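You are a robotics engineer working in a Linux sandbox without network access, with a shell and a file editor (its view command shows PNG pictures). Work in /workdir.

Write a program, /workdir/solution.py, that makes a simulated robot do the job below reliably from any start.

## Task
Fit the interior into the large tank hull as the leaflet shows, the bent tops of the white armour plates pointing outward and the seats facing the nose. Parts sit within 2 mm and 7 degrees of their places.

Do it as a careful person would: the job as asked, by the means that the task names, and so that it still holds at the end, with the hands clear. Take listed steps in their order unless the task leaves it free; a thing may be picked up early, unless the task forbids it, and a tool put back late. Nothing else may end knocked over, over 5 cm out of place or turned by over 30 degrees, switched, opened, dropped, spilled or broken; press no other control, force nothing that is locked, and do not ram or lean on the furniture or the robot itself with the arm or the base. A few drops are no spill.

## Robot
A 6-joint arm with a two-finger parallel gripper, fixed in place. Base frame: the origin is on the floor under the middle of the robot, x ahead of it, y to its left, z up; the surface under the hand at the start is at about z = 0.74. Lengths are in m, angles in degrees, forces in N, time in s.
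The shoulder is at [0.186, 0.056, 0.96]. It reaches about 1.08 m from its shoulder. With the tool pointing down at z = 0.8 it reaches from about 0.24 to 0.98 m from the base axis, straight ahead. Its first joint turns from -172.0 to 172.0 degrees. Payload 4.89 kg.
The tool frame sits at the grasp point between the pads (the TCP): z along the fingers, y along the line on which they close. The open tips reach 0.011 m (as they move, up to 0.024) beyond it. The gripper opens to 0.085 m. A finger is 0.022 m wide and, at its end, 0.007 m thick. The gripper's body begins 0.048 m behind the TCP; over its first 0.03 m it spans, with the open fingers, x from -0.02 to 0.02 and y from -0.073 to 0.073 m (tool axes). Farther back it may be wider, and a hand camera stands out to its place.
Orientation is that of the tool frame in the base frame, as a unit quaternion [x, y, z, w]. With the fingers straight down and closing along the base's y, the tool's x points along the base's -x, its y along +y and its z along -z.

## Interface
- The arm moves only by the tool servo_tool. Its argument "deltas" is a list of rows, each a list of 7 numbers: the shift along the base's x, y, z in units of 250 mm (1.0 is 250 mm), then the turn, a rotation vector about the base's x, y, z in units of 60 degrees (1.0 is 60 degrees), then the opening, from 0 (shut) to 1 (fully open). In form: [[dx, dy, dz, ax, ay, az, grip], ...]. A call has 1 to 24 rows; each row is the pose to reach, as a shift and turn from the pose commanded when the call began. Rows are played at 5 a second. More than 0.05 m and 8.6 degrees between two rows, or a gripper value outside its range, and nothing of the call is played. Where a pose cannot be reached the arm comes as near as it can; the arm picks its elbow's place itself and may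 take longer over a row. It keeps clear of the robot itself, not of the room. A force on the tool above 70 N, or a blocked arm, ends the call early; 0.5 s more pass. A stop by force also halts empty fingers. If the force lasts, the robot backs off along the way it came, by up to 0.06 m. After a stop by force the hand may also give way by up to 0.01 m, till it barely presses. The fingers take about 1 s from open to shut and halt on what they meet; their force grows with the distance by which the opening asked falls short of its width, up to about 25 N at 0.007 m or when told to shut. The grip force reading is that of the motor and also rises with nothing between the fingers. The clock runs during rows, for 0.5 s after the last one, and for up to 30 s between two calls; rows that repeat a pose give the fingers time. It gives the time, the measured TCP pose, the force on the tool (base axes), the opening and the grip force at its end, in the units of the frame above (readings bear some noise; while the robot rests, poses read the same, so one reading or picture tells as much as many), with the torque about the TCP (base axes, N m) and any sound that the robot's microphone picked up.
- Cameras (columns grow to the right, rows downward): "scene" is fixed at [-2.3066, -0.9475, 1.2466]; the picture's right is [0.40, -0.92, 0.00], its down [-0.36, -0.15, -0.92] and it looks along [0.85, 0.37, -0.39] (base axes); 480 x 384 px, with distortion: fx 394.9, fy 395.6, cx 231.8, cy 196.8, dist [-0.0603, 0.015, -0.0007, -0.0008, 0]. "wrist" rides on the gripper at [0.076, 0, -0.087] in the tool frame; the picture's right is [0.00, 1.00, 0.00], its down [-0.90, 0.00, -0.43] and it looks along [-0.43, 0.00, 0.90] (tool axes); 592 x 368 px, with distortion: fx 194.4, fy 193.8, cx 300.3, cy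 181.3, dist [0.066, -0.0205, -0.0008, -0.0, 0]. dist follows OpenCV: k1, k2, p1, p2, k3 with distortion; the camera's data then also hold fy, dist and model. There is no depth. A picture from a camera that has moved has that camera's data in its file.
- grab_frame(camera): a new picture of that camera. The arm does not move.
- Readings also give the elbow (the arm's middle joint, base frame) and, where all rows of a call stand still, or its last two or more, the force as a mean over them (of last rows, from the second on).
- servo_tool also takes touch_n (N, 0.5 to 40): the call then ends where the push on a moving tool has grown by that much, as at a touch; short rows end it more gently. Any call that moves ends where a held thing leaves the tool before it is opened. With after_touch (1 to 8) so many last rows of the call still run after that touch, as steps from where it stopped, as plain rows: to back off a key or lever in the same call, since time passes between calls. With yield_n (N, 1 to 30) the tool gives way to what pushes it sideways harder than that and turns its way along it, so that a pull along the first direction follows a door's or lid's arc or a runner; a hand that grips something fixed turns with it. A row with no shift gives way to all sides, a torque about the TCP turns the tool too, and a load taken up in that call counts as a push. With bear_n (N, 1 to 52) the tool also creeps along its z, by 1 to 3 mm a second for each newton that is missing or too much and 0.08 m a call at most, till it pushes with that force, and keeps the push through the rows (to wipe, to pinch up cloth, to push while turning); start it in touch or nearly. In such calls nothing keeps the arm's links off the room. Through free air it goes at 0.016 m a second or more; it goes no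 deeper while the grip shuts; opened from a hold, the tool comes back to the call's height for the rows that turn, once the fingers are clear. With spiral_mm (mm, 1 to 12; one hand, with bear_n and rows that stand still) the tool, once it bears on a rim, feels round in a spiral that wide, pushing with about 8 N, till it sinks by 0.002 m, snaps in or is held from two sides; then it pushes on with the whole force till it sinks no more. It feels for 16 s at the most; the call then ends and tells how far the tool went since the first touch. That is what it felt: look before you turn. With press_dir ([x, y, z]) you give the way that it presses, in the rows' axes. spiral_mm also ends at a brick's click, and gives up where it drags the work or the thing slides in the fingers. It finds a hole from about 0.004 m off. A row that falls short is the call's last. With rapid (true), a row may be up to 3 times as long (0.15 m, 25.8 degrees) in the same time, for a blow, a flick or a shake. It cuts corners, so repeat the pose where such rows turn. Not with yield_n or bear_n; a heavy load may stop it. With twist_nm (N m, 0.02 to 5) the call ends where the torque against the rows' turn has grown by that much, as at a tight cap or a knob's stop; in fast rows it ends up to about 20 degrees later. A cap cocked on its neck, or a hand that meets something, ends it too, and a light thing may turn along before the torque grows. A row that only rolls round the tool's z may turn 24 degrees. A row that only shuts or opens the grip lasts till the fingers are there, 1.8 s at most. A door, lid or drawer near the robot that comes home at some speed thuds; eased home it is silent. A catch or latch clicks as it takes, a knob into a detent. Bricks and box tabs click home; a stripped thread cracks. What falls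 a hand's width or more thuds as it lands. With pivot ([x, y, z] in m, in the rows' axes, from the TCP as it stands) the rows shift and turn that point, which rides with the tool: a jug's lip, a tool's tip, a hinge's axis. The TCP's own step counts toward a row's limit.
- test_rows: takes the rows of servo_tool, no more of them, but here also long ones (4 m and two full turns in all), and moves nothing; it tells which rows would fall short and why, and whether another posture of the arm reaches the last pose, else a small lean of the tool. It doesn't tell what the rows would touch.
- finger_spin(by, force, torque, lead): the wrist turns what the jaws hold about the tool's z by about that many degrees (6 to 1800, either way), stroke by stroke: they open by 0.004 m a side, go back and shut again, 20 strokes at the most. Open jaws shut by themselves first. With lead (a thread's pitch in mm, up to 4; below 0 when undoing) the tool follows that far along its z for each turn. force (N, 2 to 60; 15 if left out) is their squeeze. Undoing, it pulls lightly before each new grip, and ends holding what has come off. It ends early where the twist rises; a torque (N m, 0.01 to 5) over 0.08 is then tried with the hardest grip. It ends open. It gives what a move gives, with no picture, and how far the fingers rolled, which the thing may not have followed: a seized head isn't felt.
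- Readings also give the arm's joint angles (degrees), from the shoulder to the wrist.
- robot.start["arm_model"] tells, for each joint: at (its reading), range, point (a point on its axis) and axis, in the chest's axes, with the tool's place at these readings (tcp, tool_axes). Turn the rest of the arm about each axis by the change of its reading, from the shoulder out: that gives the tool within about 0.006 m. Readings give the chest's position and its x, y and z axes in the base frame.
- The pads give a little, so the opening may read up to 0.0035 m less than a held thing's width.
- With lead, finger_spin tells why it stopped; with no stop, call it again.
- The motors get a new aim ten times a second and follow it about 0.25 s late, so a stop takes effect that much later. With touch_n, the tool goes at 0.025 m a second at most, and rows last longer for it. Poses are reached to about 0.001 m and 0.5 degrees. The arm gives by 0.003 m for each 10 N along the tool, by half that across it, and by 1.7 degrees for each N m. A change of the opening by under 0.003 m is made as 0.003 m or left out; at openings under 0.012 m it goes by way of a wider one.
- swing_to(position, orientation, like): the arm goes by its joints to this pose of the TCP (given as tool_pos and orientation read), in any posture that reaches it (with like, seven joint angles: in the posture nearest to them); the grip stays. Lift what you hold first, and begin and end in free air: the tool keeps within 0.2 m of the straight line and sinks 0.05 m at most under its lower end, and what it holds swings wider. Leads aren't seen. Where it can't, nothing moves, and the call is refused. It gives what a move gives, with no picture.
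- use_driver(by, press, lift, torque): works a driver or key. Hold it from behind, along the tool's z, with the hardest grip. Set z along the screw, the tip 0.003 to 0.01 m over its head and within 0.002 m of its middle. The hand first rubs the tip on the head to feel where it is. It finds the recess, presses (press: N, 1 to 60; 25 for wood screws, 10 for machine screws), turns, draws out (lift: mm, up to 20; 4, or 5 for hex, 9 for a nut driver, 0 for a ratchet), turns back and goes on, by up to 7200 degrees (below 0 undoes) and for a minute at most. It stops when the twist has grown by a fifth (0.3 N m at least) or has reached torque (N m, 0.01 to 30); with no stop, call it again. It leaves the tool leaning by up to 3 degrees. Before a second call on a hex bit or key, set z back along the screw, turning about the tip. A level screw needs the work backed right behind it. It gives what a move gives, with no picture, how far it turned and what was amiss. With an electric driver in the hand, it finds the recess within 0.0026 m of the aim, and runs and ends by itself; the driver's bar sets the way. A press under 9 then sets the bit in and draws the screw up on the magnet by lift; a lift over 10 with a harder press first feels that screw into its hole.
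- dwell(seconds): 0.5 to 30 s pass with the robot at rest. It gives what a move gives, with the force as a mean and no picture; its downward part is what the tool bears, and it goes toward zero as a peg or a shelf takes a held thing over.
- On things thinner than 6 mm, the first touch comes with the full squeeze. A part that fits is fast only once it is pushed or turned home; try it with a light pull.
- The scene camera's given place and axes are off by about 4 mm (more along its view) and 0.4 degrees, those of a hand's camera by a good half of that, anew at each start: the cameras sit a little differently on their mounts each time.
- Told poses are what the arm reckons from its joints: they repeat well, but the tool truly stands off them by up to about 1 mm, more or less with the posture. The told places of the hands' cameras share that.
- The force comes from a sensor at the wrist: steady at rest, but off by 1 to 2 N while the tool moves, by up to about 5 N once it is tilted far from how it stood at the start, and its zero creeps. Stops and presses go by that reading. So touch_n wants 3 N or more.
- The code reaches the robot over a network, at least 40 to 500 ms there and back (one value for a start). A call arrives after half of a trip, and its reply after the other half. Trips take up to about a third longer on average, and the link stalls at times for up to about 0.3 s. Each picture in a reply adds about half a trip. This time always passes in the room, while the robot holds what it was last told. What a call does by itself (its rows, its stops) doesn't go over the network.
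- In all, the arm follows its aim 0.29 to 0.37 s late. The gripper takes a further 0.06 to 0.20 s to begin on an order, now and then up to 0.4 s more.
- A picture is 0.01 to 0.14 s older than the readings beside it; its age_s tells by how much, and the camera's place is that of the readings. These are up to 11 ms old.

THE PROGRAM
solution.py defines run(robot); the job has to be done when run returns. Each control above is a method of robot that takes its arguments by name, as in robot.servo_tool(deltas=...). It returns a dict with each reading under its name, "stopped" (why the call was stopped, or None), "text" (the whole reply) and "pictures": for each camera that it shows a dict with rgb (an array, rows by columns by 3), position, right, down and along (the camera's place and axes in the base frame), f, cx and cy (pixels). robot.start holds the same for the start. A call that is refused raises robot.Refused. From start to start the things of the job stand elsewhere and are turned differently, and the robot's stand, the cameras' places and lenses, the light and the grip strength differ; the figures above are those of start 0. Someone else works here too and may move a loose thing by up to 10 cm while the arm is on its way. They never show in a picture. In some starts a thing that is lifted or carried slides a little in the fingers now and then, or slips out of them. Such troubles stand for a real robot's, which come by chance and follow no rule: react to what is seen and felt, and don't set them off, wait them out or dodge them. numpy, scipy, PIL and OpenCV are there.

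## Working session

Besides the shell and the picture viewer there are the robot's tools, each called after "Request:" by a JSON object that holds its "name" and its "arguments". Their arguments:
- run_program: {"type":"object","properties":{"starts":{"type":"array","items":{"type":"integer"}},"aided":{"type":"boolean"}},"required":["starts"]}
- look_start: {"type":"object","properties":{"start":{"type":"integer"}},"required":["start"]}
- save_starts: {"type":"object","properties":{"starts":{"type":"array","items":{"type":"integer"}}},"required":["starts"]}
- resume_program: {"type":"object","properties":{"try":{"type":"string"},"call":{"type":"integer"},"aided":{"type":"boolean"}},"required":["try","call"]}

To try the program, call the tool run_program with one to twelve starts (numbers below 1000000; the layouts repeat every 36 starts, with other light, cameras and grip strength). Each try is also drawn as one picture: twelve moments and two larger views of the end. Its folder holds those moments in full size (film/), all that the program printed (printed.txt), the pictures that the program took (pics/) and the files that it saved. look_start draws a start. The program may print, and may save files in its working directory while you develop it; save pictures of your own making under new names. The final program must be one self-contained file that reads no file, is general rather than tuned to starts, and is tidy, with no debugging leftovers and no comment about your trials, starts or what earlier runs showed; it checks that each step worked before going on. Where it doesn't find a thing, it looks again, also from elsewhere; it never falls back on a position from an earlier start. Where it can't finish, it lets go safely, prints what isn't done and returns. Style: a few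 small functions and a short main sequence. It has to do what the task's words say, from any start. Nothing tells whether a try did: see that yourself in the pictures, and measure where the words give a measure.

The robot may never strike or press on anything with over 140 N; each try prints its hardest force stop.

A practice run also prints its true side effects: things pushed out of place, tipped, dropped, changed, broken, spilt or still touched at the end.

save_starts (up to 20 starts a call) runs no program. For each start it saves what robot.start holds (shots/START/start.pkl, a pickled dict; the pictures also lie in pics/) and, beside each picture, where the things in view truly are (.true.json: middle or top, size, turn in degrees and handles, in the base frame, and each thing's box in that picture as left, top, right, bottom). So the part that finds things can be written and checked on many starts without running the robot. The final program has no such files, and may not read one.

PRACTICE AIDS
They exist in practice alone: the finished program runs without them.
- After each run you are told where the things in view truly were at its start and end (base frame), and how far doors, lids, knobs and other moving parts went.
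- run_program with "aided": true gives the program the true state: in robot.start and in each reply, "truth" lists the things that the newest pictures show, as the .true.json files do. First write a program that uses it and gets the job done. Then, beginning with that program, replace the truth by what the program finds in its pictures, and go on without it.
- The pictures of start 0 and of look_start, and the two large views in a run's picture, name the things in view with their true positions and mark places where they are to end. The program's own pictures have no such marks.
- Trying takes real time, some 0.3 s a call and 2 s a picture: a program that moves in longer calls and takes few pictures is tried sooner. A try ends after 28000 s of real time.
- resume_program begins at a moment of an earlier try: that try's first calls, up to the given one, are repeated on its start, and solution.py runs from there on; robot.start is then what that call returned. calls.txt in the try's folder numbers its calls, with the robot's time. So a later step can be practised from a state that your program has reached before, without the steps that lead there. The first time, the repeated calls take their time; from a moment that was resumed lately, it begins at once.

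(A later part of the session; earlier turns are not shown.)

```bash
cd /workdir && ls && ls runs | tail -15 && wc -l src/*.py
```

```text
an.py
ba.py
cal0.npy
cal6.pkl
dev.py
dims.py
ed.py
ev.py
fs.py
ih.pkl
lab.py
lay.py
leaf.py
lib.py
m_grip.py
m_ins.py
m_j5.py
m_push.py
m_snug.py
m_survey.py
m_touch.py
o1.txt
o2.txt
paints.pkl
pics
probe2.pkl
rec.py
res.py
runs
sh.py
shots
solution.py
src
src_014
src_023
start0
t.py
t2.py
t3.py
tc.py
tc2.py
tf.py
tp.py
tq.py
ts.py
util.py
v
023_start118
023_start123
023_start125
025_start123
025_start144
025_start145
025_start149
025_start154
025_start156
025_start157
025_start158
025_start160
025_start168
025_start169
025_start170
  244 src/a_geometry.py
  131 src/b_models.py
  141 src/c_arm.py
  187 src/d_edges.py
  333 src/e_find.py
  207 src/f_plan.py
  383 src/g_do.py
 1626 total
```

```bash
cd /workdir && cat src/a_geometry.py src/b_models.py src/c_arm.py
```

```text
"""Fits the interior into the tank hull in the order of the leaflet.

Lengths are in mm and angles in degrees. Places are given in the bench frame:
its origin is on the mat under the hull's middle, x points to the nose, z up.
"""
from collections import Counter, namedtuple
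from contextlib import suppress
from functools import lru_cache
from itertools import product

import cv2
import numpy as np
from numpy.linalg import inv, norm
from scipy.spatial import ConvexHull
from scipy.spatial.transform import Rotation

X, Y, Z = np.eye(3)
DEBUG = {}  #D
note = lambda *a: None  #D


class Trouble(Exception):
    """A step did not work."""


# ---------------------------------------------------------------- geometry

def pose(shift=(0, 0, 0), turn=(0, 0, 0)):
    """Pose matrices from shifts and rotation vectors, one or many."""
    shift, turn = np.broadcast_arrays(np.asarray(shift, float), np.asarray(turn, float))
    out = np.zeros(shift.shape[:-1] + (4, 4))
    out[..., :3, :3] = Rotation.from_rotvec(np.radians(turn).reshape(-1, 3)).as_matrix().reshape(*turn.shape, 3)
    out[..., :3, 3], out[..., 3, 3] = shift, 1
    return out


def apply(at, points):
    return points @ at[..., :3, :3].swapaxes(-1, -2) + at[..., None, :3, 3]


def rotvec(at):
    return np.degrees(Rotation.from_matrix(at[..., :3, :3]).as_rotvec())


def nudged(at, shift, turn=(0, 0, 0), about=(0, 0, 0)):
    """The pose, shifted and turned along the outer axes about one of its own points."""
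    pivot = at[:3, :3] @ about + at[:3, 3]
    return pose(pivot + shift, turn) @ pose(-pivot) @ at


def unit(v):
    return v / np.maximum(norm(v, axis=-1, keepdims=True), 1e-9)


def angle(a, b):
    return np.degrees(np.arccos(np.clip((unit(a) * unit(b)).sum(-1), -1, 1)))


def sphere(count):
    height, turn = np.linspace(-1, 1, 2 * count + 1)[1::2], 2.39996 * np.arange(count)
    return np.array([np.sqrt(1 - height ** 2) * np.cos(turn), np.sqrt(1 - height ** 2) * np.sin(turn), height]).T


BEARINGS = sphere(200)


class Solid:
    """A convex piece of one paint."""

    def __init__(self, corners, paint):
        corners = np.asarray(corners, float)
        hull = ConvexHull(corners)
        self.paint, self.corners, self.volume = paint, corners[hull.vertices], hull.volume
        self.lo, self.hi = corners.min(0), corners.max(0)
        planes, face = np.unique(hull.equations.round(5) + 0., axis=0, return_inverse=True)
        self.normals, self.offsets = planes[:, :3], -planes[:, 3]
        self.triangles = corners[hull.simplices], self.normals[face]
        self.edges = [(*corners[np.delete(hull.simplices[i], k)], *self.normals[face[[i, j]]])
                      for i, near in enumerate(hull.neighbors) for k, j in enumerate(near)
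                      if i < j and face[i] != face[j]]

    def gap(self, points):
        return (points @ self.normals.T - self.offsets).max(-1)


def span(value):
    return (-value, value) if np.isscalar(value) else value


def box(x, y, z, paint, bevel=0):
    """A box from three ranges; a single number is a half width."""
    corners = np.array(list(product(span(x), span(y), span(z))), float)
    inward = np.sign(corners.mean(0) - corners) * bevel
    return Solid(np.vstack([corners + inward * (1 - axis) for axis in (X, Y, Z)]), paint)


def prism(axis, length, outline, paint):
    return Solid([np.insert(np.array(p, float), axis, end) for p in outline for end in span(length)], paint)


def drum(axis, length, middle, radius, paint, sides=24):
    turn = np.arange(sides) * 2 * np.pi / sides
    return prism(axis, length, middle + radius * np.c_[np.cos(turn), np.sin(turn)], paint)


def mirrored(solids, axis=1):
    return solids + [Solid(s.corners * (1 - 2 * np.eye(3)[axis]), s.paint) for s in solids]


class Shape:
    """A rigid union of solids."""

    def __init__(self, solids):
        self.solids = solids
        self.corners = np.vstack([s.corners for s in solids])
        self.lo, self.hi = self.corners.min(0), self.corners.max(0)
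        self.middle = (self.lo + self.hi) / 2
        self.radius = norm(self.corners - self.middle, axis=1).max()
        self.middles = np.array([s.lo + s.hi for s in solids]) / 2
        self.radii = norm([s.hi - s.lo for s in solids], axis=1) / 2
        self.grain = round(self.radius ** .5 * .8)
        self.centre = np.average([s.corners.mean(0) for s in solids], 0, [s.volume for s in solids])

    def gap(self, points):
        return np.min([s.gap(points) for s in self.solids], 0)

    @lru_cache(None)
    def outline(self, step):
        """Points on the edges: place, direction, the normals of both faces, paint."""
        rows, paints = [], []
        for solid in self.solids:
            for a, b, left, right in solid.edges:
                count = max(1, round(norm(b - a) / step))
                rows += [(a + (b - a) * (k + .5) / count, unit(b - a), left, right) for k in range(count)]
                paints += [solid.paint] * count
        rows = np.array(rows)
        bare = np.all([self.gap(rows[:, 0] + .05 * unit(a * rows[:, 2] + b * rows[:, 3])) > 0
                       for a, b in ((1, 1), (1, -.3), (-.3, 1))], 0)
        return (*rows[bare].swapaxes(0, 1), np.array(paints)[bare])

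    @lru_cache(None)
    def skin(self, step):
        """Points on the surface, about a step apart: place, normal times area, paint."""
        rows, paints = [], []
        for solid in self.solids:
            corners, normals = solid.triangles
            for normal in solid.normals:
                face = corners[normals @ normal > .99999]
                sides = (face - np.roll(face, 1, 1)).reshape(-1, 3)
                u = unit(np.cross(normal, np.eye(3)[np.abs(normal).argmin()])) if len(sides) else X
                axes = np.array([u, np.cross(normal, u)])
                flat = face.reshape(-1, 3) @ axes.T
                count = np.maximum(1, np.round(np.ptp(flat, axis=0) / step)).astype(int)
                cell = np.ptp(flat, axis=0) / count
                grid = (flat.min(0) + (np.argwhere(np.ones(count)) + .5) * cell) @ axes + face[0, 0] @ normal * normal
                grid = grid[solid.gap(grid) < .01]
                rows += [(point, normal * cell.prod()) for point in grid]
                paints += [solid.paint] * len(grid)
        rows = np.array(rows)
        bare = self.gap(rows[:, 0] + .05 * unit(rows[:, 1])) > 0
        return rows[bare, 0], rows[bare, 1], np.array(paints)[bare]

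    def edges_shown(self, step, eye):
        """Which points of the outline lie on a contour or a sharp crease that faces the eye."""
        points, _, left, right, _ = self.outline(step)
        facing = ((eye - points) * left).sum(1) > 0, ((eye - points) * right).sum(1) > 0
        return (facing[0] ^ facing[1]) | (facing[0] & ((left * right).sum(1) < .65))

    @lru_cache(None)
    def exposure(self, step):
        """Which points of the skin and of the outline can be seen from each of the BEARINGS."""
        def bare(points):
            return np.array([(1 - cast(eye, points - eye, [Body(self)])[0]) * 300 < .3 for eye in eyes])

        eyes = self.middle + 300 * BEARINGS
        return bare(self.skin(step)[0]), bare(self.outline(step)[0]) & [self.edges_shown(step, eye) for eye in eyes]

    @lru_cache(None)
    def rests(self, tilt=0):
        """The turns in which it lies still on a flat top, even if that is tilted so much."""
        faces, sides = ConvexHull(self.corners - self.centre).equations, []

        def lands(down):
            return faces[(down @ faces[:, :3].T / -faces[:, 3]).argmax(-1), :3]

        for down in (-Z, X, -X, Y, -Y, Z):
            for _ in range(6):
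                down = lands(down)
            tilted = down + np.tan(np.radians(tilt)) * unit(np.cross(BEARINGS, down))
            if all(angle(down, side) > 15 for side in sides) and angle(lands(tilted), down).max() < 1:
                sides.append(down)
        return np.array([pose(turn=unit(np.cross(down + 1e-6 * Y, -Z)) * angle(down, -Z)) for down in sides])


class Body:
    def __init__(self, shape, at=np.eye(4)):
        self.shape, self.at = shape, at

    @property
    def middle(self):
        return self.at[:3, :3] @ self.shape.middle + self.at[:3, 3]


def gap(points, bodies, reach=15, hollow=()):
    """Each point's distance from the nearest body, up to reach; solids of the hollow paints don't count."""
    flat = points.reshape(-1, 3)
    out = np.full(len(flat), float(reach))
    lo, hi = flat.min(0) - reach, flat.max(0) + reach
    for body in bodies:
        corners = apply(body.at, body.shape.corners)
        low, high = corners.min(0), corners.max(0)
        if (low > hi).any() or (high < lo).any():
            continue
        near = np.flatnonzero(((flat > low - reach) & (flat < high + reach)).all(1))
        local = apply(inv(body.at), flat[near])
        for solid in (solid for solid in body.shape.solids if solid.paint not in hollow):
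            k = np.flatnonzero(((local > solid.lo - reach) & (local < solid.hi + reach)).all(1))
            out[near[k]] = np.minimum(out[near[k]], solid.gap(local[k]))
    return out.reshape(points.shape[:-1])


def cast(origin, rays, bodies):
    """How far along each ray the first body lies, in ray lengths, and its paint there."""
    depth, paint = np.full(len(rays), np.inf), np.zeros(len(rays), int)
    heading = unit(rays)

    def towards(headings, offsets, radii):
        spare = (offsets ** 2).sum(1) - radii ** 2
        return offsets @ headings.T > np.where(spare > 0, np.sqrt(np.abs(spare)), -np.inf)[:, None]

    middles, radii = np.array([b.middle for b in bodies]), np.array([b.shape.radius for b in bodies])
    for body, near in zip(bodies, map(np.flatnonzero, towards(heading, middles - origin, radii))):
        if not len(near):
            continue
        start, local = (origin - body.at[:3, 3]) @ body.at[:3, :3], rays[near] @ body.at[:3, :3]
        aimed = towards(heading[near] @ body.at[:3, :3], body.shape.middles - start, body.shape.radii)
        for number in np.flatnonzero(aimed.any(1)):
            solid, k = body.shape.solids[number], np.flatnonzero(aimed[number])
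            slope = solid.normals @ local[k].T + 1e-12
            cross = (solid.offsets - solid.normals @ start)[:, None] / slope
            enter = np.where(slope < 0, cross, 0).max(0)
            hit = (enter > 0) & (enter < np.where(slope > 0, cross, np.inf).min(0)) & (enter < depth[near[k]])
            depth[near[k[hit]]], paint[near[k[hit]]] = enter[hit], solid.paint
    return depth, paint


# ---------------------------------------------------------------- what the things look like

(ANY, WHITE, RED, BROWN, OLIVE, DARK, METAL, BRASS, GREY,
 MAT, WOOD, TAPE, RACK, GREEN, TYRE, RIM, FLOOR, SIDE, HAND) = range(19)

# Lightness, warmth and greenness of each paint against the mean of mat and table, then their spreads.
PAINTS = {WHITE: (20, 9, -2, 50, 3, 1.3), RED: (-69, 48, -32, 40, 6, 4), BROWN: (-48, 30, -9, 32, 5, 2.2),
          OLIVE: (-80, 17, 14, 32, 9, 4.5), DARK: (-74, 6, -5, 36, 4.5, 2.5), METAL: (-16, 4, -3, 55, 14, 5),
          GREY: (-48, 6, -2, 30, 4, 3), MAT: (-35, -26, -2, 45, 4, 1.8), WOOD: (10, 27, 2, 28, 3, 1.6),
          TAPE: (35, 15, 1, 25, 2.5, 1.3), RACK: (-25, 27, 1, 50, 5, 2.5), GREEN: (-76, 18, 16, 45, 4, 4),
          TYRE: (-80, 9, 1, 40, 5, 7), RIM: (-25, 6, -2, 35, 2.5, 2.5), FLOOR: (-30, 4, -4, 25, 2, 1.5),
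          BRASS: (0, 42, 18, 45, 16, 7)}


def plate(half):
    return [box(half, 2, (0, 56), WHITE), box(half, (2, 10.8), (54.2, 56), WHITE),
            box(half, (9.2, 10.8), (45.4, 54.2), WHITE)]


SHAPES = {name: Shape(solids) for name, solids in {
    'gearbox': [box(15.2, 20.6, (0, 41), METAL), drum(1, 14.4, (0, 46), 6, DARK, 16)] + mirrored([
        drum(1, (20.6, 26.5), (0, 27), 8, METAL, 12), drum(1, (26.5, 30), (0, 27), 14.9, GREY),
        drum(1, (30, 42), (0, 27), 15.2, BROWN), drum(1, (42, 45.5), (0, 27), 14.9, GREY)]),
    'engine': [box(32, 12, (0, 9.5), DARK), box(39.5, 15.5, (9.5, 30), METAL),
               drum(2, (30, 52.7), (0, 0), 6, GREY, 16), drum(2, (52.7, 60), (0, 0), 3, GREY, 12)] + mirrored([
        prism(0, 35, [(3, 30), (16, 30), (21, 44), (8.2, 46)], METAL),
        box(35.7, (8.3, 19.7), (44.5, 50.8), DARK, 1.2), box(32.6, (17, 22.9), (33.8, 42.2), BROWN)]),
    'air cleaner': [drum(2, (0, 10), (0, 0), 16, RED, 32), drum(2, (10, 11), (0, 0), 17, RED, 32),
                    drum(2, (11, 13.6), (0, 0), 2.4, METAL, 6)],
    'radiator': [box(38, 5, (0, 46.3), DARK), box(37.6, 4.5, (46.3, 53.7), DARK),
                 drum(2, (53.7, 55.3), (0, 0), 2.8, BRASS, 12)],
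    'locker': [box(10.7, 28, (0, 20.5), OLIVE), box(8.6, 25, (20.5, 20.9), GREY)]
    + mirrored([box(10.9, (15.8, 19), (11.5, 20), METAL)]),
    'seat': [box(13, 13, (0, 12), DARK), box((-13, -11.8), 10.8, (12, 40), DARK),
             box((-8, 13), 12.1, (12, 18.2), BROWN, 1.1), box((-11.8, -6.2), 12.8, (17.5, 44), BROWN, 1.1)],
    'fan bulkhead': [box(2, 56, (0, 54), RED), drum(0, 4.4, (0, 31.7), 18.5, GREY)],
    'engine bulkhead': [box(2, 56, (0, 54), WHITE), box(2.1, 15, (14, 46), GREY), box(2.2, 7, (39, 41), DARK)]
    + mirrored([box(2.1, (22, 48), (20, 44), GREY), box(2.2, (30, 40), (37, 39), DARK)]),
    'long plate': plate(26), 'medium plate': plate(20), 'short plate': plate(15)}.items()}

FLOOR_Z = 28

# Sockets in the hull, in the leaflet's order: part, x, y, turn, the foot's half sizes, the rim's height.
SOCKETS = [('gearbox', -143, 0, 0, 15, 20, 5), ('engine', -58, 0, 0, 32, 12, 5),
           *[('radiator', -58, y, 0, 38, 5, 7) for y in (44, -44)],
           *[('locker', x, 0, 0, 11, 28, 5) for x in (28, 70)],
           *[('seat', 122, y, 0, 13, 13, 5) for y in (21, -21)],
           ('engine bulkhead', -6, 0, 0, 2, 52, 8), ('fan bulkhead', -112, 0, 0, 2, 52, 8),
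           *[(name + ' plate', x, y, turn, half, 2, 8) for y, turn in ((46, 0), (-46, 180))
             for name, x, half in (('long', 30, 26), ('medium', 83, 20), ('short', 126, 15))]]

# Wooden racks on the mat: part, x, y, the foot's half sizes.
RACKS = [('long plate', -190, -153, 26, 2), ('short plate', -112, -153, 15, 2), ('medium plate', -40, -153, 20, 2),
         ('long plate', 40, -153, 26, 2), ('medium plate', 115, -153, 20, 2), ('short plate', 185, -153, 15, 2),
         ('radiator', -335, 21, 38, 5), ('radiator', -335, 75, 38, 5),
         ('fan bulkhead', -245, 25, 2, 56), ('engine bulkhead', 245, 25, 2, 56)]


Station = namedtuple('Station', 'at depth cost')


def sockets():
    """The parts in the leaflet's order, each with the poses in which it may end."""
    for name, x, y, turn, *_, depth in SOCKETS:
        one_way = name == 'seat' or 'plate' in name
        yield name, [Station(pose((x, y, FLOOR_Z), (turn + a) * Z), depth, 0) for a in (0, 180)[:2 - one_way]]
        if name == 'engine':
            yield 'air cleaner', [Station(pose((x, y, FLOOR_Z + 52.7), a * Z), 7.3, 0) for a in range(0, 360, 45)]


STEPS = list(sockets())


@lru_cache(None)
def racks_for(name):
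    """The poses in which a part can stand in a rack."""
    stations, turns = [], (0, 90, -90, 180) if 'bulkhead' in name else (0,)
    for (_, x, y, *slot), turn, yaw in product(RACKS, turns, (0, 90, 180, 270)):
        at = pose(turn=yaw * Z) @ pose(turn=turn * X)
        corners = apply(at, SHAPES[name].solids[0].corners)
        spare = slot - np.ptp(corners, axis=0)[:2] / 2
        if abs(spare.min()) < .3:
            foot = np.r_[corners.mean(0)[:2], corners[:, 2].min()]
            stations.append(Station(pose((x, y, 0) - foot) @ at, 10, .5 * (spare.max() < 2)))
    return stations


def block(x, y, half_x, half_y, wall, z, paint):
    return box((x - half_x - wall, x + half_x + wall), (y - half_y - wall, y + half_y + wall), z, paint)


RIMS = [block(x, y, a, b, 2.6, (FLOOR_Z, FLOOR_Z + h + 1), RIM) for _, x, y, _, a, b, h in SOCKETS]
HULL = Shape([*RIMS, box((-163, 146), 59, (25, FLOOR_Z), FLOOR),
              prism(1, 59, [(-163, 29), (-163, 25), (-185, 53), (-180, 53)], GREEN),
              prism(1, 59, [(146, 29), (146, 25), (158, 25), (190, 53), (182, 53)], GREEN)] + mirrored([
    prism(1, (58.8, 62), [(-163, 25), (158, 25), (190, 53), (176, 66), (-178, 66), (-185, 53)], GREEN),
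    drum(1, (67, 89), (-167, 49), 19, METAL, 16), drum(1, (67, 87), (168, 51), 15, GREEN, 16),
    *[drum(1, (67, 89), (x, 26), 26, TYRE, 16) for x in (-116, -62, -8, 56, 112)]]))
STANDS = Shape([block(x, y, a, b, 5.6, (0, 10), RACK) for _, x, y, a, b in RACKS]
               + mirrored([box(150, (89.5, 99.5), (0, 10), RACK)]))
TABLE = Shape([box((-700, 468), (-245, 600), (-40, -8), WOOD), box((468, 900), (-245, 600), (-40, -8), SIDE),
               box(400, (-195, 105), (-8, -.5), RACK), box(399.5, (-194.5, 104.5), (-.5, 0), MAT),
               box((-385, -215), (-194, -179), (0, .1), TAPE), box((580, 900), (-100, 200), (-8, 45), ANY),
               box((-800, -688), (-900, 600), (-40, 700), ANY), box((-700, 900), (520, 600), (-40, 700), ANY)])
FIXTURES = [Body(shape) for shape in (HULL, STANDS, TABLE)]
SHEET = Shape([prism(0, 211, [(0, 0), (8, 0), (152, 264), (160, 264)], WHITE)])
LEAFLET = Shape([prism(0, 217, [(-6, 0), (-6, 8), (150, 272), (205, 272), (205, 0)], ANY)])

# The hand, in the tool frame.
DOWN = pose(turn=180 * X)
MOUNT = pose((75.65, 0, -86.15)) @ pose(turn=-25.48 * Y) @ pose(turn=90 * Z)


def tip(opening):
    """How far the finger tips stand beyond the tool's point."""
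    return np.sqrt(57.5 ** 2 - (opening / 2 - 5.6) ** 2) - 33


@lru_cache(None)
def hand_shape(opening):
    y, z = opening / 2, tip(opening)
    return Shape(mirrored([
        box(11, (y, y + 7.5), (z - 38, z), HAND),
        prism(0, 8, [(y + 7, z - 3), (y + 11, z - 12), (y + 14, z - 38), (y + 7, z - 38)], HAND),
        prism(0, 14, [(y + 1, z - 37), (y + 9, z - 33), (y + 31, z - 47), (y + 31, z - 56), (y + 1, z - 50)], HAND),
        prism(0, 19.5, [(y + 1, z - 42), (y + 10, z - 39), (y + 31, z - 52), (67, -70), (67, -95), (6, -80)], HAND)]) + [
        Solid([(x * a, y * b, h) for x, y, h in ((31, 14, -59.5), (38, 38, -76), (38, 38, -290))
               for a in (-1, 1) for b in (-1, 1)], HAND),
        box((38, 98), 20, (-122, -76), HAND)])


# ---------------------------------------------------------------- the arm and its camera

SHOULDER, UPPER_ARM, FOREARM, SIDESTEP, WRIST_LINK, TOOL_LENGTH = np.array([60, 0, 960]), 425, 392, 134, 100, 242
MAST_HEAD = np.array([-250, -190, 1570])


def posture(tool, slack=0):
    """For tool poses in the base frame: the wrist's three joints, the roll angle, and whether the arm gets there."""
    along = tool[..., :3, 2]
    centre = tool[..., :3, 3] - TOOL_LENGTH * along - SHOULDER
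    distance = np.maximum(norm(centre[..., :2], axis=-1), SIDESTEP)
    swing = np.arctan2(centre[..., 1], centre[..., 0]) - np.arcsin(SIDESTEP / distance)
    out = np.stack([np.cos(swing), np.sin(swing), 0 * swing], -1)
    side = np.cross(Z, out)
    link, bend = unit(np.cross(side, along)), angle(side, along)
    wrist = centre + WRIST_LINK * link
    forward, height = (wrist * out).sum(-1), wrist[..., 2]
    stretch = np.hypot(forward, height)
    cosine = (UPPER_ARM ** 2 + stretch ** 2 - FOREARM ** 2) / (2 * UPPER_ARM * stretch)
    rise = (np.arctan2(height, forward) + np.arccos(np.clip(cosine, -1, 1)))[..., None]
    elbow = SHOULDER + UPPER_ARM * (np.cos(rise) * out + np.sin(rise) * Z)
    roll = np.degrees(np.arctan2((link * tool[..., :3, 1]).sum(-1), (link * tool[..., :3, 0]).sum(-1)))
    clear_of_stand, clear_of_mast = np.maximum(forward - 305, height + 58), norm(elbow - MAST_HEAD, axis=-1) - 354
    spare = np.min([UPPER_ARM + FOREARM - 11 - stretch, stretch - 235, forward - 120, bend - 27, 142 - bend,
                    165 - np.abs(roll), clear_of_stand, clear_of_mast], 0)
    return np.stack([centre, wrist, wrist - SIDESTEP * side], -2) + SHOULDER, roll, spare + slack > 0


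def between(start, end, share):
    """Tool poses in the base frame on a straight line, rolling the way that the last joint allows."""
    rolls = posture(np.array([start, end]))[1]
    lean = unit(np.cross(start[:3, 2], end[:3, 2])) * angle(start[:3, 2], end[:3, 2])
    path = pose(start[:3, 3] + np.outer(share, end[:3, 3] - start[:3, 3]), np.outer(share, lean))
    path[:, :3, :3] = path[:, :3, :3] @ start[:3, :3]
    return path @ pose(turn=np.outer(posture(path)[1] - rolls[0] - share * (rolls[1] - rolls[0]), Z))


class Arm:
    def __init__(self, robot):
        self.robot, self.bench, self.eye_error, self.grip = robot, np.eye(4), np.eye(4), 85
        self.cast_of_light = np.zeros(3)
        self.read(robot.start)

    def read(self, reply):
        self.told = pose(1000 * np.array(reply['tool_pos']), Rotation.from_quat(reply['orientation']).as_rotvec(True))
        self.opening, self.force = 1000 * reply['opening'], np.array(reply['force'])
        return not reply['stopped']

    @property
    def at(self):
        return inv(self.bench) @ self.told

    def reaches(self, tool):
        return posture(self.bench @ tool)[2]

    def play(self, path, **options):
        """Sends base-frame poses as rows; false if the arm was stopped or fell short."""
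        for first in range(0, len(path), 22):
            rows = path[first:first + 22]
            deltas = np.c_[(rows[:, :3, 3] - self.told[:3, 3]) / 250, rotvec(rows @ inv(self.told)) / 60,
                           np.full(len(rows), np.clip(self.grip / 85, 0, 1))]
            try:
                went = self.read(self.robot.servo_tool(deltas=deltas.tolist(), **options))
            except self.robot.Refused:
                return False
            if not went or norm((self.told - rows[-1])[:3, 3]) > 8 or norm(rotvec(self.told @ inv(rows[-1]))) > 3:
                return False
        return True

    def move(self, *goals, step=45, turn_step=8., **options):
        """Goes through the goals in straight lines, slowing down at each."""
        path, start = [], self.told
        for goal in goals:
            end = self.bench @ goal
            fine = between(start, end, np.linspace(0, 1, 21))
            size = 20 * max(norm(np.diff(fine[:, :3, 3], axis=0), axis=1).max() / step,
                            norm(rotvec(fine[1:] @ inv(fine[:-1])), axis=1).max() / turn_step)
            strides = np.r_[.5, np.ones(int(np.ceil(max(size - .9, 0)))), .4]
            path, start = path + list(between(start, end, strides.cumsum() / strides.sum())), end
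        return self.play(np.array(path), **options)

    def set_grip(self, opening):
        self.grip = opening
        self.play(self.told[None])

    def picture(self):
        view = View(self, self.robot.grab_frame(camera='wrist')['pictures']['wrist'])
        self.told = view.told @ inv(MOUNT)
        return view


@lru_cache(None)
def straightening(f, fy, cx, cy, dist, size):
    lens = np.array([[f, 0, cx], [0, fy, cy], [0, 0, 1]])
    fine = np.array([[2 * f, 0, 2 * cx + .5], [0, 2 * f, 2 * cy + .5], [0, 0, 1]])
    return cv2.initUndistortRectifyMap(lens, np.array(dist), None, fine, (2 * size[1], 2 * size[0]), cv2.CV_32FC1)


class View:
    """A wrist picture, freed of distortion and enlarged twice for finding edges."""

    def __init__(self, arm, picture):
        self.arm, self.opening = arm, arm.opening
        self.f, self.centre = picture['f'], np.array([picture['cx'], picture['cy']])
        self.size = np.array(picture['rgb'].shape[1::-1])
        maps = straightening(self.f, picture['fy'], *self.centre, tuple(picture['dist']), picture['rgb'].shape)
        self.fine = cv2.remap(picture['rgb'], *maps, cv2.INTER_CUBIC, borderMode=cv2.BORDER_REPLICATE)
        axes = np.array([picture[name] for name in ('right', 'down', 'along')]).T
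        self.told = pose(1000 * np.array(picture['position']), Rotation.from_matrix(axes).as_rotvec(True))

    @property
    def at(self):
        return inv(self.arm.bench) @ self.told @ self.arm.eye_error

    @property
    def hand(self):
        return Body(hand_shape(round(self.opening)), inv(self.arm.bench) @ self.told @ inv(MOUNT))

    def flatten(self, local):
        return local[..., :2] / np.maximum(local[..., 2:], 1) * self.f + self.centre

    def pixels(self, points):
        return self.flatten(apply(inv(self.at), points))

    def inside(self, pixels, border=3):
        return ((pixels > border) & (pixels < self.size - 1 - border)).all(-1)

    def behind_hand(self, pixels):
        rays = np.dstack([(pixels - self.centre) / self.f, np.ones(pixels.shape[:2])]) @ self.at[:3, :3].T
        return np.isfinite(cast(self.at[:3, 3], rays.reshape(-1, 3), [self.hand])[0]).reshape(pixels.shape[:2])

    def sees(self, points, bodies):
        eye = self.at[:3, 3]
        reach = cast(eye, points - eye, [*bodies, self.hand])[0]
        return self.inside(self.pixels(points)) & ((1 - reach) * norm(points - eye, axis=1) < .5)

    def colours(self, pixels):
        spots = (2 * pixels + .5).astype(np.float32)
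        return cv2.remap(self.fine, spots[..., 0], spots[..., 1], cv2.INTER_LINEAR).astype(np.float32)
```

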